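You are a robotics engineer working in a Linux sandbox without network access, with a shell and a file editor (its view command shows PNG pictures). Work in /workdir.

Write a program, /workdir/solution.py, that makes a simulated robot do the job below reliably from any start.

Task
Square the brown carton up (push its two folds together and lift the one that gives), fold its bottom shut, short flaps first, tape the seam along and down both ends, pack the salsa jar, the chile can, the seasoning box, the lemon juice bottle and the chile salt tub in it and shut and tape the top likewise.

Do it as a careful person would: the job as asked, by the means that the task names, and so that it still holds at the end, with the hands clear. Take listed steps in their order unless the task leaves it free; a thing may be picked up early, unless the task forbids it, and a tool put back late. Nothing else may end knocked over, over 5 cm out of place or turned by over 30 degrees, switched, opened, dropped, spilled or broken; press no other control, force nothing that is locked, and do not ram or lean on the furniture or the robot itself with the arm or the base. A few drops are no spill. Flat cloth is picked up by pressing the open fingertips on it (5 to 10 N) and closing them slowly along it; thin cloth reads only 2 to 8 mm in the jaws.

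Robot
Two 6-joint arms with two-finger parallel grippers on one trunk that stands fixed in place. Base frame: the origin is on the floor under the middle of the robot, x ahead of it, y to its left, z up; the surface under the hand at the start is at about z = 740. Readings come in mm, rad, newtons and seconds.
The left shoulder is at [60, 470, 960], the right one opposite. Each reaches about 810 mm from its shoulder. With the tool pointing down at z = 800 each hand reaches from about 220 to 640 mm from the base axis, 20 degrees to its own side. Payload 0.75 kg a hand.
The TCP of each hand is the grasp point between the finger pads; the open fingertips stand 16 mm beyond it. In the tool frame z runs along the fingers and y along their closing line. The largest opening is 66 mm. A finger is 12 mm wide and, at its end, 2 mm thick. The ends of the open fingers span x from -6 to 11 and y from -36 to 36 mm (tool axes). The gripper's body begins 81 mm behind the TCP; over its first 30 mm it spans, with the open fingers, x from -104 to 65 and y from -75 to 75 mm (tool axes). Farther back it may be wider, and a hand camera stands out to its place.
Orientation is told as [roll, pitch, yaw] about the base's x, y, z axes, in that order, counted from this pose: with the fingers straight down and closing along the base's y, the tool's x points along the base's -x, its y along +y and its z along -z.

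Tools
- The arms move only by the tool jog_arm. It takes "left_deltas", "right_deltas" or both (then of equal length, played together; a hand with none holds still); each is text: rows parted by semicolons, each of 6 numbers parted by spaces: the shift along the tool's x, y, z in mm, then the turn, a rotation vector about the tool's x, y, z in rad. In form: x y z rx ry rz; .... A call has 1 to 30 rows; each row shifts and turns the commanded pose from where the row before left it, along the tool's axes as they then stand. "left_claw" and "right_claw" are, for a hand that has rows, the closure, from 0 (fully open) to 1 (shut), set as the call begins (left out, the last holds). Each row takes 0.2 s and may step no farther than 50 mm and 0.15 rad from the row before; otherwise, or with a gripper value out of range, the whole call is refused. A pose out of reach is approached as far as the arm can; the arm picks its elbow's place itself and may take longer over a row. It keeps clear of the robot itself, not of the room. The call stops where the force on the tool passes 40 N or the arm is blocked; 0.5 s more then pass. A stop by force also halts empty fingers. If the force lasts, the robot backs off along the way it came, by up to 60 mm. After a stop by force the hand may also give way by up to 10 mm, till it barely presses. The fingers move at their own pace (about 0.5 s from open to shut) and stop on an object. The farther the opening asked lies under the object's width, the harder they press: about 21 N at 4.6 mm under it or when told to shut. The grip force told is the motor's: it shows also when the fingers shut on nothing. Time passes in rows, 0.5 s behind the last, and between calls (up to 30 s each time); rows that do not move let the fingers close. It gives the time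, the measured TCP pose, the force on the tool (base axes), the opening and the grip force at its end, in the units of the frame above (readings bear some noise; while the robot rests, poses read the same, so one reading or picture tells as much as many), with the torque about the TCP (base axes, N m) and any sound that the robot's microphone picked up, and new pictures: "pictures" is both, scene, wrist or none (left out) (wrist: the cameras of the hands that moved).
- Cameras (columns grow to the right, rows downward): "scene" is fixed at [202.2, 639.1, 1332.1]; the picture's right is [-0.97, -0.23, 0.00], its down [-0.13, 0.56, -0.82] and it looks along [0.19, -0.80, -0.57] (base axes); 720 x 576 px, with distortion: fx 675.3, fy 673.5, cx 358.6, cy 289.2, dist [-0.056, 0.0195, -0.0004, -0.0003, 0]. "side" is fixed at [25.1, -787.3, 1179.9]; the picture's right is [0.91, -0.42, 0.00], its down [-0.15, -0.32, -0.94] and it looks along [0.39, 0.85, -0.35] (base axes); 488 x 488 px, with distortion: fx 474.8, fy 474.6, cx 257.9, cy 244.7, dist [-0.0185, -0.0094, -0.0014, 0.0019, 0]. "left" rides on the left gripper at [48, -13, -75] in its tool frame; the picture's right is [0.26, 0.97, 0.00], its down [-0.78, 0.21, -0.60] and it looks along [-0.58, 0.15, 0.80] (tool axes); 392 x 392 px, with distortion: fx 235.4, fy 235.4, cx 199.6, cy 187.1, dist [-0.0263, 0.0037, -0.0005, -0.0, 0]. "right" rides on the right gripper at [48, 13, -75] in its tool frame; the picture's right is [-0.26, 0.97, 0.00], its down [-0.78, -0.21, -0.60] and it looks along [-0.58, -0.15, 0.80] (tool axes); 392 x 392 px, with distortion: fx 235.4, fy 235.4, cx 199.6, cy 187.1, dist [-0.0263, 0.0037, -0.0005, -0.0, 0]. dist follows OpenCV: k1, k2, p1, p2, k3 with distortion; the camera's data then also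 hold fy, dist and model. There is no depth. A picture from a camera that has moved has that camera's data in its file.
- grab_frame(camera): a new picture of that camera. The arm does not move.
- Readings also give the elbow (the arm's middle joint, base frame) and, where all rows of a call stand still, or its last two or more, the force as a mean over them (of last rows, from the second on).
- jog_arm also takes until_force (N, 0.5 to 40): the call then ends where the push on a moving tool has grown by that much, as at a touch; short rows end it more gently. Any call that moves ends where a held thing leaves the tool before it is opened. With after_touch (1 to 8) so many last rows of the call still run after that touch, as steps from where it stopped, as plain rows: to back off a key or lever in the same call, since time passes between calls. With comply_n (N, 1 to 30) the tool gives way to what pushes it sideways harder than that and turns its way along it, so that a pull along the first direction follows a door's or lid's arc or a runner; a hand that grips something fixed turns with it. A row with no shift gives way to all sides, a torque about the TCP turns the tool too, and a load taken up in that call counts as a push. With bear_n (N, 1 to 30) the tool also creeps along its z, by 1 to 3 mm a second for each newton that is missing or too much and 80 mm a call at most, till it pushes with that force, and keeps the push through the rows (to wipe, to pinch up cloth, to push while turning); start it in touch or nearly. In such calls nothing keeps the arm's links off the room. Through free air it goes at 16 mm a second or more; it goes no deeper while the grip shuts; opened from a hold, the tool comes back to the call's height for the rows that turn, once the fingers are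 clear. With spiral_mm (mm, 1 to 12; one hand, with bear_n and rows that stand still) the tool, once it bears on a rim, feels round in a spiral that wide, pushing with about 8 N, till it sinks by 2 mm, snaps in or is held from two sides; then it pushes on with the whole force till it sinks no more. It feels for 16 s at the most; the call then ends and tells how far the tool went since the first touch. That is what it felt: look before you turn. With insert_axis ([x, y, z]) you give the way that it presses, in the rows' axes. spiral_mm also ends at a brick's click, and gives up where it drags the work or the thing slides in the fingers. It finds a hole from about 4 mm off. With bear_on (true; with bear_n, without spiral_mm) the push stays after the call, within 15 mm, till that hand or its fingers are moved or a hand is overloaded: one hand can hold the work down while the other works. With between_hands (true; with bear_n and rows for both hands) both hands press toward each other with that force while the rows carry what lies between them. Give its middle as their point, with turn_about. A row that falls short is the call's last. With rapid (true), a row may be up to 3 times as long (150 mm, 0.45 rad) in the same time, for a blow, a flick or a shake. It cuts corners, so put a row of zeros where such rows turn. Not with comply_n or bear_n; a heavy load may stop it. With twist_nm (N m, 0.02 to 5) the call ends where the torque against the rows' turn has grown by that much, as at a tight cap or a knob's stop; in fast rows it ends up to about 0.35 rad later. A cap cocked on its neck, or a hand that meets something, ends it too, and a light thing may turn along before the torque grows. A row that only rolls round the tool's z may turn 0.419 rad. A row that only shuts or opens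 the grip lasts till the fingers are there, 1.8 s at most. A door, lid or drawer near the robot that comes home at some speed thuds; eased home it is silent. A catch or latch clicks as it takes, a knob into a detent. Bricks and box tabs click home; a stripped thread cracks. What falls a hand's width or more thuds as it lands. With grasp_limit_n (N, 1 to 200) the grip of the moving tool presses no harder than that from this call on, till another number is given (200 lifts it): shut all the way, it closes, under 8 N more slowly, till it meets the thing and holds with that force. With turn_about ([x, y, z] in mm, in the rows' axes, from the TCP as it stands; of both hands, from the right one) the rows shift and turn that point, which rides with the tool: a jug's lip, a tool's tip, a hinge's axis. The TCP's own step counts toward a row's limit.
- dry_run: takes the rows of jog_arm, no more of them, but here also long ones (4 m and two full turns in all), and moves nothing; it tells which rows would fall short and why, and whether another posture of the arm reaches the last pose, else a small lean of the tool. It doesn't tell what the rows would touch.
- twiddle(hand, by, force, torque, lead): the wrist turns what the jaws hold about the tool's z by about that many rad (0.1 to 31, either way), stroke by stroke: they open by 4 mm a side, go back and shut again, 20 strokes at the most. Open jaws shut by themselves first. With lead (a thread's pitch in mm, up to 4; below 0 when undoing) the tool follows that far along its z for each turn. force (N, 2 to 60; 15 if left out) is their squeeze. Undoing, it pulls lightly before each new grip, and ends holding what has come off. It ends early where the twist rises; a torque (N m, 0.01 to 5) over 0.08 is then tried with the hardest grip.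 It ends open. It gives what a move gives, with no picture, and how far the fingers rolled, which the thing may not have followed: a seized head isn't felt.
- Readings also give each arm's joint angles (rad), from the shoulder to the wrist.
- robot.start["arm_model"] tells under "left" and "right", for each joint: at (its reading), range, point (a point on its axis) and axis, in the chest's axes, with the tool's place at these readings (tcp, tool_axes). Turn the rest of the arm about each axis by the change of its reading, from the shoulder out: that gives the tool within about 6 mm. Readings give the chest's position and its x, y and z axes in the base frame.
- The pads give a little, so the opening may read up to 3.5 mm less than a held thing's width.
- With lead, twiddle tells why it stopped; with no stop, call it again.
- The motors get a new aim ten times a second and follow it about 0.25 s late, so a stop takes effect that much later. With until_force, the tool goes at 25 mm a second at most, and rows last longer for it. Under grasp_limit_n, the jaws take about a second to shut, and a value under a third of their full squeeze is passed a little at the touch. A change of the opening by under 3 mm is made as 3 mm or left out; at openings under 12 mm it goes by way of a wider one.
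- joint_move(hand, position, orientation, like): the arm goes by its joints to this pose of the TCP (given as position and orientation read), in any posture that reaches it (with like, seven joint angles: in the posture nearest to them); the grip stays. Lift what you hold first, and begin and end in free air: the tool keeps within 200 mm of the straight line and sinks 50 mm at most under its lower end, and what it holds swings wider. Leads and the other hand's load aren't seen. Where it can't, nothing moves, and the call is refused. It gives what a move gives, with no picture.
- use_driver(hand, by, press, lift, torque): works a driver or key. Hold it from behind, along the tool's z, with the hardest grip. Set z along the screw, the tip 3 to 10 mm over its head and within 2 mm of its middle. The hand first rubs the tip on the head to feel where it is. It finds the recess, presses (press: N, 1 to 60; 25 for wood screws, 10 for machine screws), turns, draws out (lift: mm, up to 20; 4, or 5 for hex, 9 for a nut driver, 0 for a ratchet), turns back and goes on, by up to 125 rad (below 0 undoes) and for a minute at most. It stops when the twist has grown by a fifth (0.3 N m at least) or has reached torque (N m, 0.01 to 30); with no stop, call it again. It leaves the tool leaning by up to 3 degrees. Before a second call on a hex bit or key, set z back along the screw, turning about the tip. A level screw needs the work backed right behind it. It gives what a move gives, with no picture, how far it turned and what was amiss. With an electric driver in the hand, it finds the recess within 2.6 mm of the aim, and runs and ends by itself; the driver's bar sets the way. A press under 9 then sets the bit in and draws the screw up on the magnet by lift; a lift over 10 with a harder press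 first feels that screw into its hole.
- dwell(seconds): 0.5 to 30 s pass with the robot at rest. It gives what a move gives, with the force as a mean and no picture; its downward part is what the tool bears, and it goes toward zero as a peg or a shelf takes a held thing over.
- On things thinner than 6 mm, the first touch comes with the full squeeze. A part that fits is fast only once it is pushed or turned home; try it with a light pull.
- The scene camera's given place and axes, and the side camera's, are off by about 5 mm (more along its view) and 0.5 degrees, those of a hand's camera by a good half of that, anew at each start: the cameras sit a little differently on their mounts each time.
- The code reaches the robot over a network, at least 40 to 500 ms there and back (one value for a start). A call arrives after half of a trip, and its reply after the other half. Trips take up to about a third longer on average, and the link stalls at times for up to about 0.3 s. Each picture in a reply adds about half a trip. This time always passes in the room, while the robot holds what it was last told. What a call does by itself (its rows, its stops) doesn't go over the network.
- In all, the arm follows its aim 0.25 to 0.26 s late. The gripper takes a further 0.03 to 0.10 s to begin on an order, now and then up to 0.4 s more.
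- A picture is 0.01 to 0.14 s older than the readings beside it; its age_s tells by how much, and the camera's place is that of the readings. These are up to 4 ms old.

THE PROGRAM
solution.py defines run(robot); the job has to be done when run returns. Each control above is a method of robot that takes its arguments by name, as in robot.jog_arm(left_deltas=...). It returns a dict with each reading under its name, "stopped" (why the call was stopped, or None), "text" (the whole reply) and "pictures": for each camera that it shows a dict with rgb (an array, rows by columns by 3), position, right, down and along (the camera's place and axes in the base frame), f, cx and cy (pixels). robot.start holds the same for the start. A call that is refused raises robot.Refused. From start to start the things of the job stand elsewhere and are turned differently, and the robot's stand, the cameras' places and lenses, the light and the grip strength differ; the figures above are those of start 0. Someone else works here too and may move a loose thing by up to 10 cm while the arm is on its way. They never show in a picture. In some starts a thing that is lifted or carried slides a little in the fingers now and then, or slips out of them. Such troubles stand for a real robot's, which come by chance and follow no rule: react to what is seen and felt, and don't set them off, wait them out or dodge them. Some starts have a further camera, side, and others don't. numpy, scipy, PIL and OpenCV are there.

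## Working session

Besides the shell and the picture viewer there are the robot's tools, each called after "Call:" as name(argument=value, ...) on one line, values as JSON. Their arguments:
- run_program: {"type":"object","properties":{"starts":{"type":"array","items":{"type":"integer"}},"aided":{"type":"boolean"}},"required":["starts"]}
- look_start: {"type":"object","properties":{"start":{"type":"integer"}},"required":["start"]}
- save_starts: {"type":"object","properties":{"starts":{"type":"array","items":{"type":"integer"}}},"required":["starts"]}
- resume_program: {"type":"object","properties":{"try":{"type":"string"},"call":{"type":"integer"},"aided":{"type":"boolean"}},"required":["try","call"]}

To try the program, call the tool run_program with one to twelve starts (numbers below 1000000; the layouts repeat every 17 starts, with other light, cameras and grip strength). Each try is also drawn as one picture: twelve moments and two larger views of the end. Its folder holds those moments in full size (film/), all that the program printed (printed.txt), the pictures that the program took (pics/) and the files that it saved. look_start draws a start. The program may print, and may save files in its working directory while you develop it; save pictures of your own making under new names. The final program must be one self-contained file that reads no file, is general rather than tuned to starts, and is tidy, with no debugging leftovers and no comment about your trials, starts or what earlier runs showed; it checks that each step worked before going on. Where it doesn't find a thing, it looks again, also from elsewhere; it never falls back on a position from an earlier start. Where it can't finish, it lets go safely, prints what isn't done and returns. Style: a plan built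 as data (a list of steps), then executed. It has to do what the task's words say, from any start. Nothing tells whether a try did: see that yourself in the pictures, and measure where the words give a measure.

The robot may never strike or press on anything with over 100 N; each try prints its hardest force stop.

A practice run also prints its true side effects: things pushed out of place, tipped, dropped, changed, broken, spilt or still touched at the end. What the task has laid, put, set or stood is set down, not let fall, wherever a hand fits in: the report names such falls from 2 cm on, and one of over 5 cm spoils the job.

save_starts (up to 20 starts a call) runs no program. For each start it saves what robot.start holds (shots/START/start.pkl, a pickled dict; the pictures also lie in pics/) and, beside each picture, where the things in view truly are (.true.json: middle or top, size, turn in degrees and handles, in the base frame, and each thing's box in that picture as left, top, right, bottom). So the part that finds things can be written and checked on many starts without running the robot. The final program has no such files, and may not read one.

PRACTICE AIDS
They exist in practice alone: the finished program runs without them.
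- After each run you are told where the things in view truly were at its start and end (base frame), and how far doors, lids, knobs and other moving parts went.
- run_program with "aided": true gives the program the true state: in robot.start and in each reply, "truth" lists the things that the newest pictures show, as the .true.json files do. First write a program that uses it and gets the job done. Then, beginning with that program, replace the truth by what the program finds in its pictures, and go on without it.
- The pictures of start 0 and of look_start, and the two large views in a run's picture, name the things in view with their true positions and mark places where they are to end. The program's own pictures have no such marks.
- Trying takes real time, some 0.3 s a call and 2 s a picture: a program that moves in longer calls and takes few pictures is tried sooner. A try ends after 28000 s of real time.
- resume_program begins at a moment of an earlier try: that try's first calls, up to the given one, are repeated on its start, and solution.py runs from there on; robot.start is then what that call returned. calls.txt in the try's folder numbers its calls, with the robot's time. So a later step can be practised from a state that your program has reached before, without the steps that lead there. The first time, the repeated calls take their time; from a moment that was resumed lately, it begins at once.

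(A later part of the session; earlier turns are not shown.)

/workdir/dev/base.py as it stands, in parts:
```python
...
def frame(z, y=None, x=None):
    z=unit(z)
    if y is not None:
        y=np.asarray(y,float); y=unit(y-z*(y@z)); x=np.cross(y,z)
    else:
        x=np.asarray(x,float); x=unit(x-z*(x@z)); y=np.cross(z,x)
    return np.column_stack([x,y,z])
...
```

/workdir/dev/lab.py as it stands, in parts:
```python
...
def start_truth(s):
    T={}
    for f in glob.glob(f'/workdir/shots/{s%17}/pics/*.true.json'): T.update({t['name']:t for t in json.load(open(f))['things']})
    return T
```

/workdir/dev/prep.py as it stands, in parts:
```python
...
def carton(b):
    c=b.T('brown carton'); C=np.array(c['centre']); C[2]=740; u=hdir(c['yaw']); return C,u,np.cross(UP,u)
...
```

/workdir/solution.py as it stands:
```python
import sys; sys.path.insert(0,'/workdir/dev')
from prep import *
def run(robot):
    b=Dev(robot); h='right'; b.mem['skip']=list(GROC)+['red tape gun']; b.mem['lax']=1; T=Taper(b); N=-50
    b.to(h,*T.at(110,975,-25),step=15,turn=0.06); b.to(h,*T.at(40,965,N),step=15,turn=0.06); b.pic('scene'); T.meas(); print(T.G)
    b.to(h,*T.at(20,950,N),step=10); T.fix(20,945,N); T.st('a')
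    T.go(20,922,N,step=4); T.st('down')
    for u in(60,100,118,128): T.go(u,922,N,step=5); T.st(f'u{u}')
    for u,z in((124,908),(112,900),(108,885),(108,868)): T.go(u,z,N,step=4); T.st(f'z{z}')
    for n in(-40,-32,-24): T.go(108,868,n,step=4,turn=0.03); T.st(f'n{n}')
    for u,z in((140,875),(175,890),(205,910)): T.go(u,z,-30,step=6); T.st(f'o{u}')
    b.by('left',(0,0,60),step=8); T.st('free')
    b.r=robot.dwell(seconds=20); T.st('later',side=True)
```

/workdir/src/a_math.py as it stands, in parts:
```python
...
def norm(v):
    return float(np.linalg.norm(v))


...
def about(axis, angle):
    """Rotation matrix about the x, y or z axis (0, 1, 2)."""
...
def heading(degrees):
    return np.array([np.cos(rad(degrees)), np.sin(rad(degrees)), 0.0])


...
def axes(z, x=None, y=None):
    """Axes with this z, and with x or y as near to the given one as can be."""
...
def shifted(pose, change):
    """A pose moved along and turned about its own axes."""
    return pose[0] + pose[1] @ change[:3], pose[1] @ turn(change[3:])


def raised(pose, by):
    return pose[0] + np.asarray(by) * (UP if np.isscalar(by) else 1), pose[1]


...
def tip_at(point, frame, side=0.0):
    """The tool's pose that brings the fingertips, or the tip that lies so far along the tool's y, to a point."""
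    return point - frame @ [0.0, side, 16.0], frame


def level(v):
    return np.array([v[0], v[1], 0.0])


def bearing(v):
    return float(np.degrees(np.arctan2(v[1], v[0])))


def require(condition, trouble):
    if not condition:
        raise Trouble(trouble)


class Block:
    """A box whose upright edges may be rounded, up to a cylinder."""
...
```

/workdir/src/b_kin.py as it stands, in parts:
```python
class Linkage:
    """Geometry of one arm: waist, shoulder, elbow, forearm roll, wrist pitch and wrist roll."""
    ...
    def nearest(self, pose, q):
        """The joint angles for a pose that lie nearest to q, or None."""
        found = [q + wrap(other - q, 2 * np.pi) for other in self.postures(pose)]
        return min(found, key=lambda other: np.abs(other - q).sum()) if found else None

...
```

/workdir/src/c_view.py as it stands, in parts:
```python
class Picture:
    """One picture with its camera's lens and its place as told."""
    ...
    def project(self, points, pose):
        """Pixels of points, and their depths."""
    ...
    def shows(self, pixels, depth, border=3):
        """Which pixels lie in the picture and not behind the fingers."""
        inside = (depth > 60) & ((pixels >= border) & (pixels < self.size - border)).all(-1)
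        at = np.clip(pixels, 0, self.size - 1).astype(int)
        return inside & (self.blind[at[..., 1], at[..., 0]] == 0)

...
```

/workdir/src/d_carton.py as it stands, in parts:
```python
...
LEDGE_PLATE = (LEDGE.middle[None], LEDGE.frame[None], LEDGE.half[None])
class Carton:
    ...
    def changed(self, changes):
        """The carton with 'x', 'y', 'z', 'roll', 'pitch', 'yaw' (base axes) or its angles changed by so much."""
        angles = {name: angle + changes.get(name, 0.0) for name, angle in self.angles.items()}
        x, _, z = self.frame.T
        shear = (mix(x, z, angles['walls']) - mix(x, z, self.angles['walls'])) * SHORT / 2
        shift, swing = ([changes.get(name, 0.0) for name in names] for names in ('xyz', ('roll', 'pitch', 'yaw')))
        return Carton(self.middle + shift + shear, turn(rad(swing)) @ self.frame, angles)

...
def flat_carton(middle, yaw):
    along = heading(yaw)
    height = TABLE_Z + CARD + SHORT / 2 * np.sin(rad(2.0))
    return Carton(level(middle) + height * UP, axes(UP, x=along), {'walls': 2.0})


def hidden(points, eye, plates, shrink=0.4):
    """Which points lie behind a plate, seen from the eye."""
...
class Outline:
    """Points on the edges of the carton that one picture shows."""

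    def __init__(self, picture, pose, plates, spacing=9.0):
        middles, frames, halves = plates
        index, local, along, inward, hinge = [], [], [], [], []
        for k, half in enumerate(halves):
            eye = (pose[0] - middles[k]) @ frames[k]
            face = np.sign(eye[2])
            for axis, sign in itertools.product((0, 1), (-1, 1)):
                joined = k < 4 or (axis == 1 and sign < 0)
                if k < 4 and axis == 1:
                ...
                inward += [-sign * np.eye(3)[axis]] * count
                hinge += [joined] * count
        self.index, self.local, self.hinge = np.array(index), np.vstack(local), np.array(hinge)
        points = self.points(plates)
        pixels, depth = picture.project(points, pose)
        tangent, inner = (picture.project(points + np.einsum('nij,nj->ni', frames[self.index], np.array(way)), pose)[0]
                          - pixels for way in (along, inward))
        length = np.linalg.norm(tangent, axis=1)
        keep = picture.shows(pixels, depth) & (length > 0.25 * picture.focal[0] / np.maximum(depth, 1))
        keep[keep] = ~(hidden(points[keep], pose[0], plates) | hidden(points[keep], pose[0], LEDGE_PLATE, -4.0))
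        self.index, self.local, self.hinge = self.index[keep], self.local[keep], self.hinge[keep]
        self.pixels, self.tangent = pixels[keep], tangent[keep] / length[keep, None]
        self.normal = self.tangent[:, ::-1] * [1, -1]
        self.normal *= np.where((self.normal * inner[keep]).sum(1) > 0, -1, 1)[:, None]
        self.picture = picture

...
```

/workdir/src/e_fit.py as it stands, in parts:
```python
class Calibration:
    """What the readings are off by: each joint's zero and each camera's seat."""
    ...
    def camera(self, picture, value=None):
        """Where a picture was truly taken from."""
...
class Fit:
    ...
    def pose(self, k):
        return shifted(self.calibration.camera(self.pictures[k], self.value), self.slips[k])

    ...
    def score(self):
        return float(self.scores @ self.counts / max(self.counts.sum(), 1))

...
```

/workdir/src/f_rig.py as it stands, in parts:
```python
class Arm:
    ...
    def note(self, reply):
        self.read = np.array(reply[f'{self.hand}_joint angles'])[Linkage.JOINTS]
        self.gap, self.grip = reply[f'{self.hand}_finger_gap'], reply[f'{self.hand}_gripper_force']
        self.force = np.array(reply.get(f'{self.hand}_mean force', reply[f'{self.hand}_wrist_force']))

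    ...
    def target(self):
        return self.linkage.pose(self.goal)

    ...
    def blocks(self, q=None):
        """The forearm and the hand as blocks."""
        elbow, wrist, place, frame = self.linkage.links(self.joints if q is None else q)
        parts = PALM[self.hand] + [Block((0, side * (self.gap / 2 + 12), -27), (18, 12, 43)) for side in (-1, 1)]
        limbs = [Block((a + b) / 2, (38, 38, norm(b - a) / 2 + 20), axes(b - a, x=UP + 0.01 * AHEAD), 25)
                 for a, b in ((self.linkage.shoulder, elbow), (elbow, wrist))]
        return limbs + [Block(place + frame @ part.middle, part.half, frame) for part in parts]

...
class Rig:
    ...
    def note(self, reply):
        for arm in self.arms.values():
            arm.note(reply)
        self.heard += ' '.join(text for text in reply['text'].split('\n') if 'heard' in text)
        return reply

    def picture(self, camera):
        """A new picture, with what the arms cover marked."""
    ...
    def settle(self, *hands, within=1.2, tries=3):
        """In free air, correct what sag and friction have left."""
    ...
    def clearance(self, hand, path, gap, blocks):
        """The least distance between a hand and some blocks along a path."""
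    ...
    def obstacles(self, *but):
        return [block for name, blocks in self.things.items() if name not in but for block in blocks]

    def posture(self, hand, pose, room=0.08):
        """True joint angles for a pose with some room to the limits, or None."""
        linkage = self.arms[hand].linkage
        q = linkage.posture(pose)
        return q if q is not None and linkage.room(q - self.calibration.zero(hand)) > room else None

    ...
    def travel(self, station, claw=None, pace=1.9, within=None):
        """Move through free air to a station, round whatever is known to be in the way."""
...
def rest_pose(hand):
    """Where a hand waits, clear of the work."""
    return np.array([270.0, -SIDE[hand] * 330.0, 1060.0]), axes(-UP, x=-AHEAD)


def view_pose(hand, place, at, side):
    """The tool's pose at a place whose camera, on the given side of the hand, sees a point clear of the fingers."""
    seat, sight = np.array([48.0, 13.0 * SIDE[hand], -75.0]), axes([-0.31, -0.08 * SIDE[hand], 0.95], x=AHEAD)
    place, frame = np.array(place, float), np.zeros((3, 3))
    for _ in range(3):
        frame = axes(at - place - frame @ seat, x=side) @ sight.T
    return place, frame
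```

```bash
cd /workdir; python3 - <<'EOF'
p='/workdir/src/d_carton.py'; s=open(p).read()
s=s.replace("def __init__(self, picture, pose, plates, spacing=9.0):","def __init__(self, picture, pose, plates, spacing=9.0, whole=False):")
s=s.replace("""        keep = picture.shows(pixels, depth) & (length > 0.25 * picture.focal[0] / np.maximum(depth, 1))
        keep[keep] = ~(hidden(points[keep], pose[0], plates) | hidden(points[keep], pose[0], LEDGE_PLATE, -4.0))
""","""        keep = picture.shows(pixels, depth) & ~hidden(points, pose[0], LEDGE_PLATE, -4.0)
        keep = whole | keep & (length > 0.25 * picture.focal[0] / np.maximum(depth, 1))
        keep[keep] = ~hidden(points[keep], pose[0], plates)
        self.along = np.einsum('nij,nj->ni', frames[self.index], np.array(along))[keep]
""")
open(p,'w').write(s)
p='/workdir/src/c_view.py'; s=open(p).read()
s+='''
    def edge_maps(self, reach):
        """For eight directions, how much an edge runs that way near each pixel."""
        across, down = (cv2.Sobel(self.tones, -1, *order) * np.float32([0.25, 0.6, 0.25]) for order in ((1, 0), (0, 1)))
        maps = []
        for angle in np.arange(8) * np.pi / 8:
            strength = ((down * np.cos(angle) - across * np.sin(angle)) ** 2).sum(-1).astype(np.float32)
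            maps.append(strength / (strength + 0.1 ** 2))
        disc = cv2.getStructuringElement(cv2.MORPH_ELLIPSE, (2 * reach + 1,) * 2)
        maps = [cv2.blur(cv2.dilate(np.maximum(maps[k] - maps[k - 4], 0), disc), (reach + 1,) * 2) for k in range(8)]
        return np.array(maps)
'''
open(p,'w').write(s)
p='/workdir/src/e_fit.py'; s=open(p).read()
s+='''

def search_scores(picture, pose, carton, xs, ys, yaws):
    """How well the carton's edges fit a picture when it is shifted and turned: sums and counts, by yaw, x and y."""
    plates = carton.plates()
    outline = Outline(picture, pose, plates, 22.0, whole=True)
    reach = 0.6 * (xs[1] - xs[0]) * picture.focal[0] / norm(carton.middle - pose[0])
    maps, local = picture.edge_maps(int(np.clip(round(reach), 1, 6))), outline.points(plates) - carton.middle
    shifts = np.array([(x, y, 0) for x in xs for y in ys], np.float32)[:, None]
    sums, counts = [], []
    for yaw in yaws:
        points, along = (v @ about(2, rad(yaw)).T for v in (local, outline.along))
        points = points + carton.middle
        tangent = picture.project(points + along, pose)[0] - picture.project(points, pose)[0]
        way = np.rint(np.arctan2(tangent[:, 1], tangent[:, 0]) * 8 / np.pi).astype(int) % 8
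        pixels, depth = picture.project(points + shifts, pose)
        seen, at = picture.shows(pixels, depth), np.clip(pixels + 0.5, 0, picture.size - 1).astype(int)
        sums.append((maps[way, at[..., 1], at[..., 0]] * seen).sum(1))
        counts.append(seen.sum(1))
    return (np.array(v).reshape(len(yaws), len(xs), len(ys)) for v in (sums, counts))


def search(views, carton, reach, swing, step=6.0):
    """The carton moved to where its edges best fit some pictures (each with its pose), and how well they do."""
    xs, ys = (np.arange(-r, r + 0.1, step) for r in np.broadcast_to(reach, 2))
    yaws = np.arange(-swing, swing + 0.1, step / 2)
    sums, counts = np.sum([list(search_scores(*view, carton, xs, ys, yaws)) for view in views], axis=0)
    scores = sums / (counts + 25)
    k, i, j = np.unravel_index(scores.argmax(), scores.shape)
    return carton.changed({'x': xs[i], 'y': ys[j], 'yaw': yaws[k]}), float(scores.max())
'''
open(p,'w').write(s)
EOF
cat > dev/offl.py <<'EOF'
exec(open('/workdir/dev/lab.py').read())
class Still:
    def __init__(s,n): s.start=pickle.load(open(f'/workdir/shots/{n}/start.pkl','rb'))
    def grab_frame(s,camera): return s.start
def flat_truth(s):
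    T=start_truth(s); t=T['brown carton']; return np.array(t['centre'])+70*heading(t['yaw']),t['yaw']
EOF
cat > /tmp/s1.py <<'EOF'
exec(open('/workdir/dev/offl.py').read())
for s in range(17):
    rig=Rig(Still(s)); M,yaw=flat_truth(s); o=f'{s} '; t0=time.process_time()
    for c in('scene','side','left','right'):
        p=rig.picture(c); car,sc=search([(p,p.told)],flat_carton([350,-60,0],-90),(130,200),48,8.0)
        o+='| %s %4.0f %4.0f %3.0f s%.2f '%(c[:2],*(car.middle-M)[:2],bearing(car.frame[:,0])-yaw,sc)
    print(o,'%.1f'%(time.process_time()-t0))
EOF
timeout 500 python3 /tmp/s1.py
```

```text
0 | sc    1    4   0 s0.53 | si    9   12   0 s0.39 | le   25   12   4 s0.32 | ri   -7   -4   4 s0.30  2.9
1 | sc   19   -1   0 s0.51 | si    3    7   0 s0.54 | le    3  -17   4 s0.26 | ri    3   23   0 s0.24  2.9
2 | sc   10   -5   2 s0.39 | si  114  147  30 s0.38 | le   10    3   2 s0.28 | ri  138  -77   6 s0.31  2.6
3 | sc   -1  -21  -1 s0.51 | si   -1    3  -1 s0.49 | le    7   -5  -1 s0.41 | ri   -9  -21  -1 s0.46  2.8
4 | sc    1   -3   2 s0.47 | si   -7  -11   2 s0.45 | le    1   -3   2 s0.24 | ri   -7    5   2 s0.29  2.8
5 | sc    3  -13   0 s0.44 | si   -5   19   0 s0.57 | le   35  -13   4 s0.27 | ri  -13   19  -4 s0.33  2.8
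6 | sc   -7    9   0 s0.52 | si    1    1   0 s0.36 | le  -23    1   0 s0.32 | ri    1    9   4 s0.32  2.8
7 | sc    1   -9   0 s0.52 | si    1   -1   0 s0.46 | le    9    7   0 s0.35 | ri  161 -145 -12 s0.28  2.8
8 | sc    7   12   1 s0.47 | si   -1   -4   1 s0.49 | le  127  252  -3 s0.31 | ri  -25    4   1 s0.34  2.6
9 | sc    9    8   1 s0.57 | si   -7    8   1 s0.49 | le  -15  -16  -3 s0.27 | ri   -7   24   5 s0.37  2.7
10 | sc    1   -2  -3 s0.36 | si    1   14   1 s0.42 | le   -7   38  -3 s0.31 | ri   -7   22  -7 s0.28  2.7
11 | sc    2    1   2 s0.50 | si   10    1   2 s0.37 | le   10   -7   2 s0.29 | ri  194  -87  -2 s0.34  2.7
12 | sc   59   25  -2 s0.32 | si    3    1  -2 s0.55 | le   11   33  -2 s0.31 | ri    3   -7  -2 s0.32  2.7
13 | sc   46   15   6 s0.31 | si   -2   -9   2 s0.40 | le  -10   23  -2 s0.27 | ri  126 -281 -14 s0.08  2.6
14 | sc   -0   -3   0 s0.45 | si   -0   -3   0 s0.55 | le  -24  -11  -4 s0.27 | ri   -0   -3  -4 s0.33  2.7
15 | sc   -2    4  -1 s0.43 | si   -2   12  -1 s0.45 | le  -18   -4  -5 s0.37 | ri   38 -228 -29 s0.02  2.6
16 | sc   -1    9  -1 s0.46 | si    7  -15  -1 s0.47 | le   -1    1   3 s0.29 | ri   -9    1  -5 s0.38  2.5
```

```bash
cd /workdir; cat > src/h_job.py <<'EOF'
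class Job:
    """What is known of the things on the table, and the rig that works on them."""

    def __init__(self, robot):
        self.rig = Rig(robot)
        self.arms = self.rig.arms
        self.carton, self.gun, self.groceries, self.pictures = None, None, {}, []

    def views(self, pictures):
        return [(picture, self.rig.calibration.camera(picture)) for picture in pictures]

    def look(self, station, claw=66):
        """Pictures by the hands of a station."""
        self.rig.travel(station, claw={hand: claw for hand in station})
        return [self.rig.picture(hand) for hand in station]

    def mirrored(self, hand, place, at, side):
        """A view that is given for the left hand, for either hand."""
        flip = np.array([1, -SIDE[hand], 1])
        return view_pose(hand, place * flip, np.array([*at, TABLE_Z]) * flip, heading(side) * flip)


def survey(job):
    """Look over the table, find the flat carton, and learn from its edges what the readings are off by."""
    rig = job.rig
    rig.things['unknown'] = [Block((450, 0, TABLE_Z), (300, 500, 90)), Block((700, 0, 900), (90, 500, 200))]
    job.pictures = []
    for place, at, side in (((330, 260, 1040), (500, 190), 0), ((260, 170, 1090), (350, 40), 0)):
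        job.pictures += job.look({hand: job.mirrored(hand, place, at, side) for hand in HANDS})
    guesses = [search([view], flat_carton((350, -60), -90), (130, 200), 48, 8.0) for view in job.views(job.pictures[-2:])]
    rig.travel({hand: rest_pose(hand) for hand in HANDS})
    fixed = [rig.picture(camera) for camera in rig.fixed_cameras]
    guesses += [search([view], flat_carton((350, -60), -90), (130, 200), 48, 8.0) for view in job.views(fixed)]
    job.pictures += fixed
    spread = {'x': 25, 'y': 25, 'yaw': 5}
    guesses.sort(key=lambda guess: -guess[1] - sum(score for other, score in guesses if norm(other.middle - guess[0].middle) < 45))
    fit = Fit(rig.calibration, job.pictures, guesses[0][0], spread).from_afar()
    require(fit.score() > 0.35, 'the flat carton was not found')
    middle = fit.carton.middle
    for hand in HANDS:
        flip = np.array([1, -SIDE[hand], 1])
        for place, side in (((30, 90, 170), 45), ((-90, 90, 170), 0), ((-90, 100, 160), 135), ((30, 90, 160), 225), ((-90, 260, 240), 270)):
            pose = view_pose(hand, middle + place * flip, middle, heading(side) * flip)
            if rig.posture(hand, pose, 0.12) is not None and rig.clearance(hand, [rig.posture(hand, pose)], 66, rig.obstacles()) > 20:
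                job.pictures += job.look({hand: pose})
        if hand == 'left':
            rig.travel({hand: rest_pose(hand)})
    fit = Fit(rig.calibration, job.pictures, fit.carton, spread).from_afar()
    require(fit.score() > 0.45, 'the edges of the flat carton do not fit')
    fit.keep()
    job.carton = fit.carton
    rig.things['carton'] = job.carton.blocks()
    job.pictures += job.look({'right': job.mirrored('right', (270, 330, 1060), (370, 340), 0)})
EOF
cat > src/z_plan.py <<'EOF'
PLAN = [
    ('find the carton', survey),
]
EOF
cat > dev/build.py <<'EOF'
import glob
def text(): return '\n\n'.join(open(f).read() for f in sorted(glob.glob('/workdir/src/*.py')))
if __name__=='__main__': open('/workdir/solution.py','w').write(text())
EOF
cat > dev/harness.py <<'EOF'
"""dev runner: runs PLAN steps, saves the job after each step for resumes, logs truth"""
import sys,types,pickle,glob,time,resource,traceback,os
import numpy as np
resource.setrlimit(resource.RLIMIT_CPU,(900,900))
B=types.ModuleType('built'); sys.modules['built']=B
for _f in sorted(glob.glob('/workdir/src/*.py')): exec(compile(open(_f).read(),_f,'exec'),B.__dict__)
globals().update({k:v for k,v in B.__dict__.items() if not k.startswith('__')})
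np.set_printoptions(precision=1,suppress=True,linewidth=220)
f0=lambda a:','.join('%.0f'%x for x in np.ravel(a))
class Proxy:
    def __init__(s,robot): s.robot=robot; s.start=s.last=robot.start; s.Refused=robot.Refused; s.T={}; s.fresh={}; s.log=[]
    def __getattr__(s,n):
        if n.startswith('__'): raise AttributeError(n)
        def call(**k):
            r=getattr(s.robot,n)(**k); s.last=r
            if n=='grab_frame': s.fresh={t['name']:t for t in r.get('truth') or []}; s.T.update(s.fresh)
            if r.get('stopped'): print('  STOP',r['time_s'],r['stopped'][:150])
            for l in r['text'].split('\n'):
                if 'heard' in l or 'short' in l: print('  ',r['time_s'],l[:150])
            s.log.append((n,k,{a:b for a,b in r.items() if a not in('pictures','text')})); return r
        return call
def key(r): return np.r_[r['time_s']/1.5,np.r_[r['left_joint angles'],r['right_joint angles']]/.01]
def save(job,k):
    P=job.rig.robot; job.rig.robot=None
    if not hasattr(P.robot,'fake'):
        pickle.dump((job,k,P.T),open('job_%07.1f.pkl'%P.last['time_s'],'wb')); np.save('job_%07.1f.npy'%P.last['time_s'],key(P.last)); pickle.dump(P.log,open('log.pkl','wb'))
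    job.rig.robot=P
B.Picture.__getstate__=lambda s:{k:v for k,v in s.__dict__.items() if k!='tones'}
def _set(s,d):
    s.__dict__.update(d); l=np.log(cv2.GaussianBlur(s.rgb.astype(np.float32),(0,0),0.8)+10); s.tones=np.dstack([l.mean(-1),l[...,0]-l[...,1],l[...,1]-l[...,2]])
B.Picture.__setstate__=_set
def load(run,t=None):
    fs=sorted(glob.glob(f'/workdir/runs/{run}*/job_*.pkl')); f=fs[-1] if t is None else min(fs,key=lambda f:abs(float(f[-11:-4])-t))
    return pickle.load(open(f,'rb'))
def begin(robot):
    P=Proxy(robot)
    if hasattr(robot,'job'): job,k,P.T=robot.job
    elif robot.start['time_s']==0: return B.Job(P),0
    else:
        d,f=min((np.abs(np.load(f)-key(robot.start)).max(),f) for f in sorted(glob.glob('/workdir/runs/*/job_*.npy'))[::-1]); print('state',f[14:],'%.1f'%d); assert d<2
        job,k,P.T=pickle.load(open(f[:-3]+'pkl','rb'))
    job.rig.robot=P; job.rig.note(robot.start); return job,k
def truth(job,tag='',cam=None):
    P=job.rig.robot
    if cam: P.grab_frame(camera=cam)
    T=P.fresh; c=T.get('brown carton'); o=f"{tag} t={P.last['time_s']:.0f} "
    if c: o+=f"C {f0(c['centre'])} y{c['yaw']:.0f} t{c['tilt']} "
    w=[180-t['now'] if 'back' in n else t['now'] for n,t in T.items() if n.endswith('wall')]
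    if w: o+='a=%.0f'%w[0]
    o+=''.join(f" {''.join(x[0] for x in n.split()[2:4]).upper()}={t['now']:.0f}" for n,t in sorted(T.items()) if 'flap' in n and abs(t['now'])>2.5)
    for h in getattr(job,'watch',()):
        a=job.arms[h]; o+=f" |{h[0]} tip {f0(a.tip())} d{f0(a.target[0]-a.pose[0])} F{f0(a.force)} g{a.gap:.0f}"
    print(o)
def belief(job):
    c=job.carton
    if c is not None: print('   belief C',f0(c.plates()[0][0]),'y%.0f'%bearing(c.frame[:,0]),'up',c.frame[2].round(2),'a=%.0f'%c.angles['walls'],' '.join(f"{''.join(x[0] for x in n.split()).upper()}={a:.0f}" for n,a in sorted(c.angles.items()) if n!='walls' and abs(a)>2.5))
def steps(job,k,last=99):
    P=job.rig.robot
    for i in range(k,min(last+1,len(B.PLAN))):
        name,fn,*a=B.PLAN[i]; c0=time.process_time(); t0=P.last['time_s']
        try: fn(job,*a)
        except Exception: print('FAILED',i,name); print(''.join(traceback.format_exc().splitlines(True)[-9:])); save(job,i); truth(job); belief(job); return False
        save(job,i+1); truth(job,f"== {i} {name} ({P.last['time_s']-t0:.0f}s, cpu {time.process_time()-c0:.0f}) t={P.last['time_s']}"); belief(job)
    return True
EOF
cat > dev/fk.py <<'EOF'
"""kinematic stand-in for checking reach and routes"""
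import sys; sys.path.insert(0,'/workdir/dev')
from harness import *
class Fake:
    fake=1
    class Refused(Exception): pass
    def __init__(s,n,job=None):
        s.start=pickle.load(open(f'/workdir/shots/{n%17}/start.pkl','rb')); s.r=dict(s.start); s.K={h:Linkage(h,s.start) for h in HANDS}
        s.q={h:np.array(s.r[h+'_joint angles'])[Linkage.JOINTS] for h in HANDS}; s.sag=np.array([0,-15,-7,0,0,0])/1e3
        if job:
            s.job=job; s.q={h:a.read for h,a in job[0].arms.items()}
            for h,a in job[0].arms.items(): s.r[h+'_joint angles']=list(np.insert(a.read,2,0)); s.r[h+'_finger_gap']=a.gap; a.told=a.read+s.sag
            s.start=dict(s.r)
    def jog_arm(s,**k):
        for h in HANDS:
            if h+'_deltas' in k:
                q=s.q[h]+s.sag; P=s.K[h].pose(q); rows=k[h+'_deltas'].split(';'); m=3 if k.get('rapid') else 1
                for row in rows:
                    v=np.array(row.split(),float); assert norm(v[:3])<=50*m and norm(v[3:])<=.15*m; P=shifted(P,v); q=s.K[h].nearest(P,q)
                s.q[h]=q-s.sag; s.r[h+'_joint angles']=list(np.insert(s.q[h],2,0))
                if h+'_claw' in k: s.r[h+'_finger_gap']=66*(1-k[h+'_claw'])
        s.r['time_s']+=.2*len(rows)+.7; return dict(s.r)
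    def dwell(s,seconds): s.r['time_s']+=seconds; return dict(s.r)
    def grab_frame(s,camera): s.r['time_s']+=.4; return dict(s.r)
EOF
cat > /tmp/f1.py <<'EOF'
exec(open('/workdir/dev/fk.py').read())
import json
class F2:
    def __init__(s,cal,p,c,sp): s.carton=flat_carton(M,yaw)
    from_afar=lambda s:s; score=lambda s:1; keep=lambda s:0
B.Fit=F2; B.search=lambda *a:(flat_carton(M,yaw),1)
for s in range(17):
    t=[t for f in glob.glob(f'shots/{s}/pics/*.true.json') for t in json.load(open(f))['things'] if t['name']=='brown carton'][0]; yaw=t['yaw']; M=np.array(t['centre'])+70*heading(yaw)
    job,k=begin(Fake(s)); c=time.process_time(); survey(job); print(s,[p.camera[0] for p in job.pictures],job.rig.robot.last['time_s'],time.process_time()-c)
EOF
timeout 500 python3 /tmp/f1.py
```

```text
0 ['l', 'r', 'l', 'r', 's', 's', 'l', 'l', 'l', 'l', 'l', 'r', 'r', 'r', 'r', 'r', 'r'] 51.300000000000004 0.32198614400000003
1 ['l', 'r', 'l', 'r', 's', 's', 'l', 'l', 'l', 'l', 'l', 'r', 'r', 'r', 'r', 'r', 'r'] 50.899999999999984 0.297758795
2 ['l', 'r', 'l', 'r', 's', 's', 'l', 'l', 'l', 'l', 'l', 'r', 'r', 'r', 'r', 'r', 'r'] 50.89999999999999 0.290755012
3 ['l', 'r', 'l', 'r', 's', 's', 'l', 'l', 'l', 'l', 'l', 'r', 'r', 'r', 'r', 'r', 'r'] 50.89999999999999 0.31637562100000016
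4 ['l', 'r', 'l', 'r', 's', 's', 'l', 'l', 'l', 'l', 'l', 'r', 'r', 'r', 'r', 'r', 'r'] 51.1 0.2954085610000001
5 ['l', 'r', 'l', 'r', 's', 's', 'l', 'l', 'l', 'l', 'l', 'r', 'r', 'r', 'r', 'r', 'r'] 51.300000000000004 0.28929640400000034
6 ['l', 'r', 'l', 'r', 's', 's', 'l', 'l', 'l', 'l', 'l', 'r', 'r', 'r', 'r', 'r', 'r'] 50.89999999999999 0.2815031890000004
7 ['l', 'r', 'l', 'r', 's', 's', 'l', 'l', 'l', 'l', 'l', 'r', 'r', 'r', 'r', 'r', 'r'] 50.89999999999999 0.2785039340000002
8 ['l', 'r', 'l', 'r', 's', 's', 'l', 'l', 'l', 'l', 'r', 'r', 'r', 'r', 'r', 'r'] 49.6 0.2600463190000002
9 ['l', 'r', 'l', 'r', 's', 's', 'l', 'l', 'l', 'l', 'l', 'r', 'r', 'r', 'r', 'r', 'r'] 50.89999999999999 0.23179390799999977
10 ['l', 'r', 'l', 'r', 's', 's', 'l', 'l', 'l', 'l', 'l', 'r', 'r', 'r', 'r', 'r', 'r'] 50.699999999999996 0.25965037000000013
11 ['l', 'r', 'l', 'r', 's', 's', 'l', 'l', 'l', 'l', 'l', 'r', 'r', 'r', 'r', 'r', 'r'] 50.9 0.2660839840000002
12 ['l', 'r', 'l', 'r', 's', 's', 'l', 'l', 'l', 'l', 'l', 'r', 'r', 'r', 'r', 'r', 'r'] 50.89999999999999 0.2646769330000005
13 ['l', 'r', 'l', 'r', 's', 's', 'l', 'l', 'l', 'l', 'l', 'r', 'r', 'r', 'r', 'r', 'r'] 50.699999999999996 0.2688509130000005
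14 ['l', 'r', 'l', 'r', 's', 's', 'l', 'l', 'l', 'l', 'l', 'r', 'r', 'r', 'r', 'r', 'r'] 50.69999999999999 0.28650146900000006
15 ['l', 'r', 'l', 'r', 's', 's', 'l', 'l', 'l', 'l', 'l', 'r', 'r', 'r', 'r', 'r', 'r'] 50.89999999999999 0.2804330359999998
16 ['l', 'r', 'l', 'r', 's', 's', 'l', 'l', 'l', 'l', 'l', 'r', 'r', 'r', 'r', 'r', 'r'] 51.09999999999999 0.2556294679999995
```

```bash
cd /workdir
cat > solution.py <<'EOF'
import sys; sys.path.insert(0,'/workdir/dev')
from harness import *
def run(robot):
    job,k=begin(robot); rig=job.rig
    if not steps(job,k): return
    for h in HANDS: print(h,rig.calibration.value[Calibration.SLOTS[h]]*np.r_[[1e3]*6,1,1,1,[1e3]*3],job.arms[h].lag.T*1e3)
    c=job.carton; u,v,_=c.frame.T; T=job.rig.robot.T; print('truth',T['brown carton']['centre'],T['brown carton']['yaw'])
    P={'left':level(c.middle)-30*u+20*v,'right':level(c.middle)+70*u+20*v}
    for lean in(0,30):
        st=lambda z:{h:tip_at(P[h]+z*UP,axes(mix(-UP,-SIDE[h]*u,lean),x=-v)) for h in HANDS}
        for h in HANDS[::-1]:
            a=job.arms[h]; rig.travel({h:st(800)[h]},claw={h:0}); o=f'{h} lean {lean} err {f0(a.pose[0]-a.target[0])}'
            rig.go({h:st(762)[h]},step=15); o+=f' {f0(a.pose[0]-a.target[0])}'; t=rig.robot.last['time_s']; rig.settle(h); o+=f" {f0(a.pose[0]-a.target[0])} ({rig.robot.last['time_s']-t:.1f}s) F{f0(a.force)}"
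            for F in(4,12):
                rig.go({h:st(750)[h]},step=5,push={h:-F*UP}); d=a.tip()-P[h]; o+=f' | tip {d[0]:.1f} {d[1]:.1f} {d[2]:.1f} F{f0(a.force)}'
            print(o); rig.go({h:st(800)[h]}); rig.travel({h:raised(st(900)[h],SIDE[h]*u*120)})
EOF
```

```text
(no output)
```

Call:
run_program(starts=[7,0,12,9], aided=true)

```text
start 7: the program crashed; ended at 0 s after 0 calls; force stops 0; side effects: none; picture: runs/071_start7/film.png
truly, at the start (base frame, mm): brown carton middle [315.0, 75.0, 742.0], turned -90.0 degrees; salsa jar middle [417.0, 287.0, 778.0], turned 28.0 degrees; brown carton inside top [268.0, 75.0, 813.0], turned -90.0 degrees; chile can middle [499.0, 32.0, 770.0], turned 83.0 degrees; seasoning box middle [526.0, 219.0, 779.0], turned 67.0 degrees; lemon juice bottle middle [474.0, -83.0, 782.0], turned -48.0 degrees; chile salt tub middle [490.0, -160.0, 781.0], turned -90.0 degrees; brown carton back wall middle [315.0, -65.0, 751.0], turned to 178.0 degrees (shut 90.0, open 0.0); brown carton back top flap middle [404.0, -65.0, 751.0], turned to 0.0 degrees (shut 90.0, open 0.0); brown carton back bottom flap middle [226.0, -65.0, 751.0], turned to 0.0 degrees (shut 90.0, open 0.0); red tape gun middle [356.0, -283.0, 769.0], turned 5.0 degrees; brown carton front top flap middle [404.0, 75.0, 742.0], turned to 0.0 degrees (shut 90.0, open 0.0); brown carton left wall middle [315.0, 110.0, 748.0], turned to 2.0 degrees (shut 90.0, open 0.0); brown carton left top flap middle [400.0, 110.0, 748.0], turned to 0.0 degrees (shut 90.0, open 0.0); brown carton front bottom flap middle [226.0, 75.0, 742.0], turned to 0.0 degrees (shut 90.0, open 0.0); brown carton left bottom flap middle [230.0, 110.0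, 748.0], turned to 0.0 degrees (shut 90.0, open 0.0)
truly, at the end (base frame, mm): brown carton middle [315.0, 75.0, 742.0], turned -90.0 degrees; salsa jar middle [417.0, 287.0, 778.0], turned 28.0 degrees; brown carton inside top [268.0, 75.0, 813.0], turned -90.0 degrees; chile can middle [499.0, 32.0, 770.0], turned 83.0 degrees; seasoning box middle [526.0, 219.0, 779.0], turned 67.0 degrees; lemon juice bottle middle [474.0, -83.0, 782.0], turned -48.0 degrees; chile salt tub middle [490.0, -160.0, 781.0], turned -90.0 degrees; brown carton back wall middle [315.0, -65.0, 751.0], turned to 178.0 degrees (shut 90.0, open 0.0); brown carton back top flap middle [404.0, -65.0, 751.0], turned to 0.0 degrees (shut 90.0, open 0.0); brown carton back bottom flap middle [226.0, -65.0, 751.0], turned to 0.0 degrees (shut 90.0, open 0.0); red tape gun middle [356.0, -283.0, 769.0], turned 5.0 degrees; brown carton front top flap middle [404.0, 75.0, 742.0], turned to 0.0 degrees (shut 90.0, open 0.0); brown carton left wall middle [315.0, 110.0, 748.0], turned to 2.0 degrees (shut 90.0, open 0.0); brown carton left top flap middle [400.0, 110.0, 748.0], turned to 0.0 degrees (shut 90.0, open 0.0); brown carton front bottom flap middle [226.0, 75.0, 742.0], turned to 0.0 degrees (shut 90.0, open 0.0); brown carton left bottom flap middle [230.0, 110.0, 748.0], turned to 0.0 degrees (shut 90.0, open 0.0)
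truly, parts that move: brown carton back wall turns from 90 (shut) to 0 (open) degrees: 178 at the start, 178 to 178 on the way, 178 at the end; brown carton back top flap turns from 90 (shut) to 0 (open) degrees: 0 at the start, 0 to 0 on the way, 0 at the end; brown carton back bottom flap turns from 90 (shut) to 0 (open) degrees: 0 at the start, 0 to 0 on the way, 0 at the end; brown carton front top flap turns from 90 (shut) to 0 (open) degrees: 0 at the start, 0 to 0 on the way, 0 at the end; brown carton left wall turns from 90 (shut) to 0 (open) degrees: 2 at the start, 2 to 2 on the way, 2 at the end; brown carton left top flap turns from 90 (shut) to 0 (open) degrees: 0 at the start, 0 to 0 on the way, 0 at the end; brown carton front bottom flap turns from 90 (shut) to 0 (open) degrees: 0 at the start, 0 to 0 on the way, 0 at the end; brown carton left bottom flap turns from 90 (shut) to 0 (open) degrees: 0 at the start, 0 to 0 on the way, 0 at the end
Traceback (most recent call last):
  File "solution.py", line 4, in run
    job,k=begin(robot); rig=job.rig
          ~~~~~^^^^^^^
  File "/workdir/dev/harness.py", line 37, in begin
    if hasattr(robot,'job'): job,k,P.T=robot.job
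                             ^^^^^^^^^
TypeError: cannot unpack non-iterable function object

start 0: the program crashed; ended at 0 s after 0 calls; force stops 0; side effects: none; picture: runs/071_start0/film.png
truly, at the start (base frame, mm): brown carton middle [344.0, -85.0, 742.0], turned -122.0 degrees; salsa jar middle [342.0, 190.0, 778.0], turned 100.0 degrees; brown carton inside top [304.0, -60.0, 813.0], turned -122.0 degrees; chile can middle [251.0, 164.0, 770.0], turned -148.0 degrees; seasoning box middle [386.0, 105.0, 779.0], turned 142.0 degrees; lemon juice bottle middle [493.0, 44.0, 782.0], turned 34.0 degrees; chile salt tub middle [582.0, -267.0, 781.0], turned -111.0 degrees; brown carton back top flap middle [346.0, -251.0, 751.0], turned to 0.0 degrees (shut 90.0, open 0.0); brown carton back wall middle [271.0, -204.0, 751.0], turned to 178.0 degrees (shut 90.0, open 0.0); brown carton right top flap middle [324.0, -279.0, 744.0], turned to -0.0 degrees (shut 90.0, open 0.0); brown carton front top flap middle [420.0, -132.0, 742.0], turned to 0.0 degrees (shut 90.0, open 0.0); brown carton right wall middle [252.0, -234.0, 744.0], turned to 2.0 degrees (shut 90.0, open 0.0); red tape gun middle [356.0, -383.0, 769.0], turned 5.0 degrees; brown carton left top flap middle [435.0, -100.0, 748.0], turned to 0.0 degrees (shut 90.0, open 0.0); brown carton left wall middle [363.0, -55.0, 748.0], turned to 2.0 degrees (shut 90.0, open 0.0); brown carton back bottom flap middle [195.0, -157.0, 751.0], turned to 0.0 degrees (shut 90.0, open 0.0)
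truly, at the end (base frame, mm): brown carton middle [344.0, -85.0, 742.0], turned -122.0 degrees; salsa jar middle [342.0, 190.0, 778.0], turned 100.0 degrees; brown carton inside top [304.0, -60.0, 813.0], turned -122.0 degrees; chile can middle [251.0, 164.0, 770.0], turned -148.0 degrees; seasoning box middle [386.0, 105.0, 779.0], turned 142.0 degrees; lemon juice bottle middle [493.0, 44.0, 782.0], turned 34.0 degrees; chile salt tub middle [582.0, -267.0, 781.0], turned -111.0 degrees; brown carton back top flap middle [346.0, -251.0, 751.0], turned to 0.0 degrees (shut 90.0, open 0.0); brown carton back wall middle [271.0, -204.0, 751.0], turned to 178.0 degrees (shut 90.0, open 0.0); brown carton right top flap middle [324.0, -279.0, 744.0], turned to -0.0 degrees (shut 90.0, open 0.0); brown carton front top flap middle [420.0, -132.0, 742.0], turned to 0.0 degrees (shut 90.0, open 0.0); brown carton right wall middle [252.0, -234.0, 744.0], turned to 2.0 degrees (shut 90.0, open 0.0); red tape gun middle [356.0, -383.0, 769.0], turned 5.0 degrees; brown carton left top flap middle [435.0, -100.0, 748.0], turned to 0.0 degrees (shut 90.0, open 0.0); brown carton left wall middle [363.0, -55.0, 748.0], turned to 2.0 degrees (shut 90.0, open 0.0); brown carton back bottom flap middle [195.0, -157.0, 751.0], turned to 0.0 degrees (shut 90.0, open 0.0)
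truly, parts that move: brown carton back top flap turns from 90 (shut) to 0 (open) degrees: 0 at the start, 0 to 0 on the way, 0 at the end; brown carton back wall turns from 90 (shut) to 0 (open) degrees: 178 at the start, 178 to 178 on the way, 178 at the end; brown carton right top flap turns from 90 (shut) to 0 (open) degrees: -0 at the start, -0 to -0 on the way, -0 at the end; brown carton front top flap turns from 90 (shut) to 0 (open) degrees: 0 at the start, 0 to 0 on the way, 0 at the end; brown carton right wall turns from 90 (shut) to 0 (open) degrees: 2 at the start, 2 to 2 on the way, 2 at the end; brown carton left top flap turns from 90 (shut) to 0 (open) degrees: 0 at the start, 0 to 0 on the way, 0 at the end; brown carton left wall turns from 90 (shut) to 0 (open) degrees: 2 at the start, 2 to 2 on the way, 2 at the end; brown carton back bottom flap turns from 90 (shut) to 0 (open) degrees: 0 at the start, 0 to 0 on the way, 0 at the end
Traceback (most recent call last):
  File "solution.py", line 4, in run
    job,k=begin(robot); rig=job.rig
          ~~~~~^^^^^^^
  File "/workdir/dev/harness.py", line 37, in begin
    if hasattr(robot,'job'): job,k,P.T=robot.job
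                             ^^^^^^^^^
TypeError: cannot unpack non-iterable function object

start 12: the program crashed; ended at 0 s after 0 calls; force stops 0; side effects: none; picture: runs/071_start12/film.png
truly, at the start (base frame, mm): brown carton middle [277.0, 48.0, 742.0], turned -80.0 degrees; salsa jar middle [212.0, 237.0, 778.0], turned -2.0 degrees; brown carton inside top [230.0, 40.0, 813.0], turned -80.0 degrees; chile can middle [450.0, 189.0, 770.0], turned 10.0 degrees; seasoning box middle [498.0, 93.0, 779.0], turned -68.0 degrees; lemon juice bottle middle [499.0, -65.0, 782.0], turned 57.0 degrees; chile salt tub middle [524.0, -219.0, 781.0], turned -91.0 degrees; brown carton back top flap middle [388.0, -74.0, 751.0], turned to 0.0 degrees (shut 90.0, open 0.0); brown carton back wall middle [301.0, -89.0, 751.0], turned to 178.0 degrees (shut 90.0, open 0.0); brown carton left top flap middle [354.0, 98.0, 748.0], turned to 0.0 degrees (shut 90.0, open 0.0); brown carton right top flap middle [390.0, -109.0, 744.0], turned to -0.0 degrees (shut 90.0, open 0.0); brown carton right wall middle [307.0, -124.0, 744.0], turned to 2.0 degrees (shut 90.0, open 0.0); brown carton left wall middle [271.0, 83.0, 748.0], turned to 2.0 degrees (shut 90.0, open 0.0); brown carton front top flap middle [364.0, 64.0, 742.0], turned to 0.0 degrees (shut 90.0, open 0.0); brown carton back bottom flap middle [213.0, -105.0, 751.0], turned to 0.0 degrees (shut 90.0, open 0.0); brown carton right bottom flap middle [223.0, -139.0, 744.0], turned to -0.0 degrees (shut 90.0, open 0.0)
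truly, at the end (base frame, mm): brown carton middle [277.0, 48.0, 742.0], turned -80.0 degrees; salsa jar middle [212.0, 237.0, 778.0], turned -2.0 degrees; brown carton inside top [230.0, 40.0, 813.0], turned -80.0 degrees; chile can middle [450.0, 189.0, 770.0], turned 10.0 degrees; seasoning box middle [498.0, 93.0, 779.0], turned -68.0 degrees; lemon juice bottle middle [499.0, -65.0, 782.0], turned 57.0 degrees; chile salt tub middle [524.0, -219.0, 781.0], turned -91.0 degrees; brown carton back top flap middle [388.0, -74.0, 751.0], turned to 0.0 degrees (shut 90.0, open 0.0); brown carton back wall middle [301.0, -89.0, 751.0], turned to 178.0 degrees (shut 90.0, open 0.0); brown carton left top flap middle [354.0, 98.0, 748.0], turned to 0.0 degrees (shut 90.0, open 0.0); brown carton right top flap middle [390.0, -109.0, 744.0], turned to -0.0 degrees (shut 90.0, open 0.0); brown carton right wall middle [307.0, -124.0, 744.0], turned to 2.0 degrees (shut 90.0, open 0.0); brown carton left wall middle [271.0, 83.0, 748.0], turned to 2.0 degrees (shut 90.0, open 0.0); brown carton front top flap middle [364.0, 64.0, 742.0], turned to 0.0 degrees (shut 90.0, open 0.0); brown carton back bottom flap middle [213.0, -105.0, 751.0], turned to 0.0 degrees (shut 90.0, open 0.0); brown carton right bottom flap middle [223.0, -139.0, 744.0], turned to -0.0 degrees (shut 90.0, open 0.0)
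truly, parts that move: brown carton back top flap turns from 90 (shut) to 0 (open) degrees: 0 at the start, 0 to 0 on the way, 0 at the end; brown carton back wall turns from 90 (shut) to 0 (open) degrees: 178 at the start, 178 to 178 on the way, 178 at the end; brown carton left top flap turns from 90 (shut) to 0 (open) degrees: 0 at the start, 0 to 0 on the way, 0 at the end; brown carton right top flap turns from 90 (shut) to 0 (open) degrees: -0 at the start, -0 to -0 on the way, -0 at the end; brown carton right wall turns from 90 (shut) to 0 (open) degrees: 2 at the start, 2 to 2 on the way, 2 at the end; brown carton left wall turns from 90 (shut) to 0 (open) degrees: 2 at the start, 2 to 2 on the way, 2 at the end; brown carton front top flap turns from 90 (shut) to 0 (open) degrees: 0 at the start, 0 to 0 on the way, 0 at the end; brown carton back bottom flap turns from 90 (shut) to 0 (open) degrees: 0 at the start, 0 to 0 on the way, 0 at the end
Traceback (most recent call last):
  File "solution.py", line 4, in run
    job,k=begin(robot); rig=job.rig
          ~~~~~^^^^^^^
  File "/workdir/dev/harness.py", line 37, in begin
    if hasattr(robot,'job'): job,k,P.T=robot.job
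                             ^^^^^^^^^
TypeError: cannot unpack non-iterable function object

start 9: the program crashed; ended at 0 s after 0 calls; force stops 0; side effects: none; picture: runs/071_start9/film.png
truly, at the start (base frame, mm): brown carton middle [385.0, 50.0, 742.0], turned -95.0 degrees; salsa jar middle [518.0, 269.0, 778.0], turned 72.0 degrees; brown carton inside top [338.0, 54.0, 813.0], turned -95.0 degrees; chile can middle [366.0, 253.0, 770.0], turned 158.0 degrees; seasoning box middle [575.0, 174.0, 779.0], turned 48.0 degrees; lemon juice bottle middle [564.0, 2.0, 782.0], turned 40.0 degrees; chile salt tub middle [543.0, -97.0, 781.0], turned 77.0 degrees; brown carton back bottom flap middle [286.0, -82.0, 751.0], turned to 0.0 degrees (shut 90.0, open 0.0); brown carton left wall middle [388.0, 85.0, 748.0], turned to 2.0 degrees (shut 90.0, open 0.0); brown carton left bottom flap middle [304.0, 92.0, 748.0], turned to 0.0 degrees (shut 90.0, open 0.0); brown carton right bottom flap middle [287.0, -117.0, 744.0], turned to -0.0 degrees (shut 90.0, open 0.0); brown carton back wall middle [374.0, -89.0, 751.0], turned to 178.0 degrees (shut 90.0, open 0.0); brown carton right wall middle [372.0, -124.0, 744.0], turned to 2.0 degrees (shut 90.0, open 0.0); brown carton left top flap middle [473.0, 79.0, 748.0], turned to 0.0 degrees (shut 90.0, open 0.0); brown carton front bottom flap middle [297.0, 57.0, 742.0], turned to 0.0 degrees (shut 90.0, open 0.0); brown carton back top flap middle [463.0, -96.0, 751.0], turned to 0.0 degrees (shut 90.0, open 0.0)
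truly, at the end (base frame, mm): brown carton middle [385.0, 50.0, 742.0], turned -95.0 degrees; salsa jar middle [518.0, 269.0, 778.0], turned 72.0 degrees; brown carton inside top [338.0, 54.0, 813.0], turned -95.0 degrees; chile can middle [366.0, 253.0, 770.0], turned 158.0 degrees; seasoning box middle [575.0, 174.0, 779.0], turned 48.0 degrees; lemon juice bottle middle [564.0, 2.0, 782.0], turned 40.0 degrees; chile salt tub middle [543.0, -97.0, 781.0], turned 77.0 degrees; brown carton back bottom flap middle [286.0, -82.0, 751.0], turned to 0.0 degrees (shut 90.0, open 0.0); brown carton left wall middle [388.0, 85.0, 748.0], turned to 2.0 degrees (shut 90.0, open 0.0); brown carton left bottom flap middle [304.0, 92.0, 748.0], turned to 0.0 degrees (shut 90.0, open 0.0); brown carton right bottom flap middle [287.0, -117.0, 744.0], turned to -0.0 degrees (shut 90.0, open 0.0); brown carton back wall middle [374.0, -89.0, 751.0], turned to 178.0 degrees (shut 90.0, open 0.0); brown carton right wall middle [372.0, -124.0, 744.0], turned to 2.0 degrees (shut 90.0, open 0.0); brown carton left top flap middle [473.0, 79.0, 748.0], turned to 0.0 degrees (shut 90.0, open 0.0); brown carton front bottom flap middle [297.0, 57.0, 742.0], turned to 0.0 degrees (shut 90.0, open 0.0); brown carton back top flap middle [463.0, -96.0, 751.0], turned to 0.0 degrees (shut 90.0, open 0.0)
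truly, parts that move: brown carton back bottom flap turns from 90 (shut) to 0 (open) degrees: 0 at the start, 0 to 0 on the way, 0 at the end; brown carton left wall turns from 90 (shut) to 0 (open) degrees: 2 at the start, 2 to 2 on the way, 2 at the end; brown carton left bottom flap turns from 90 (shut) to 0 (open) degrees: 0 at the start, 0 to 0 on the way, 0 at the end; brown carton right bottom flap turns from 90 (shut) to 0 (open) degrees: -0 at the start, -0 to -0 on the way, -0 at the end; brown carton back wall turns from 90 (shut) to 0 (open) degrees: 178 at the start, 178 to 178 on the way, 178 at the end; brown carton right wall turns from 90 (shut) to 0 (open) degrees: 2 at the start, 2 to 2 on the way, 2 at the end; brown carton left top flap turns from 90 (shut) to 0 (open) degrees: 0 at the start, 0 to 0 on the way, 0 at the end; brown carton front bottom flap turns from 90 (shut) to 0 (open) degrees: 0 at the start, 0 to 0 on the way, 0 at the end
Traceback (most recent call last):
  File "solution.py", line 4, in run
    job,k=begin(robot); rig=job.rig
          ~~~~~^^^^^^^
  File "/workdir/dev/harness.py", line 37, in begin
    if hasattr(robot,'job'): job,k,P.T=robot.job
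                             ^^^^^^^^^
TypeError: cannot unpack non-iterable function object
```

```bash
cd /workdir; sed -i "s/if hasattr(robot,'job'):/if 'job' in vars(robot):/; s/if not hasattr(P.robot,'fake'):/if type(P.robot).__name__!='Fake':/" dev/harness.py; grep -n "Fake\|vars" dev/harness.py
```

```text
25:    if type(P.robot).__name__!='Fake':
37:    if 'job' in vars(robot): job,k,P.T=robot.job
```

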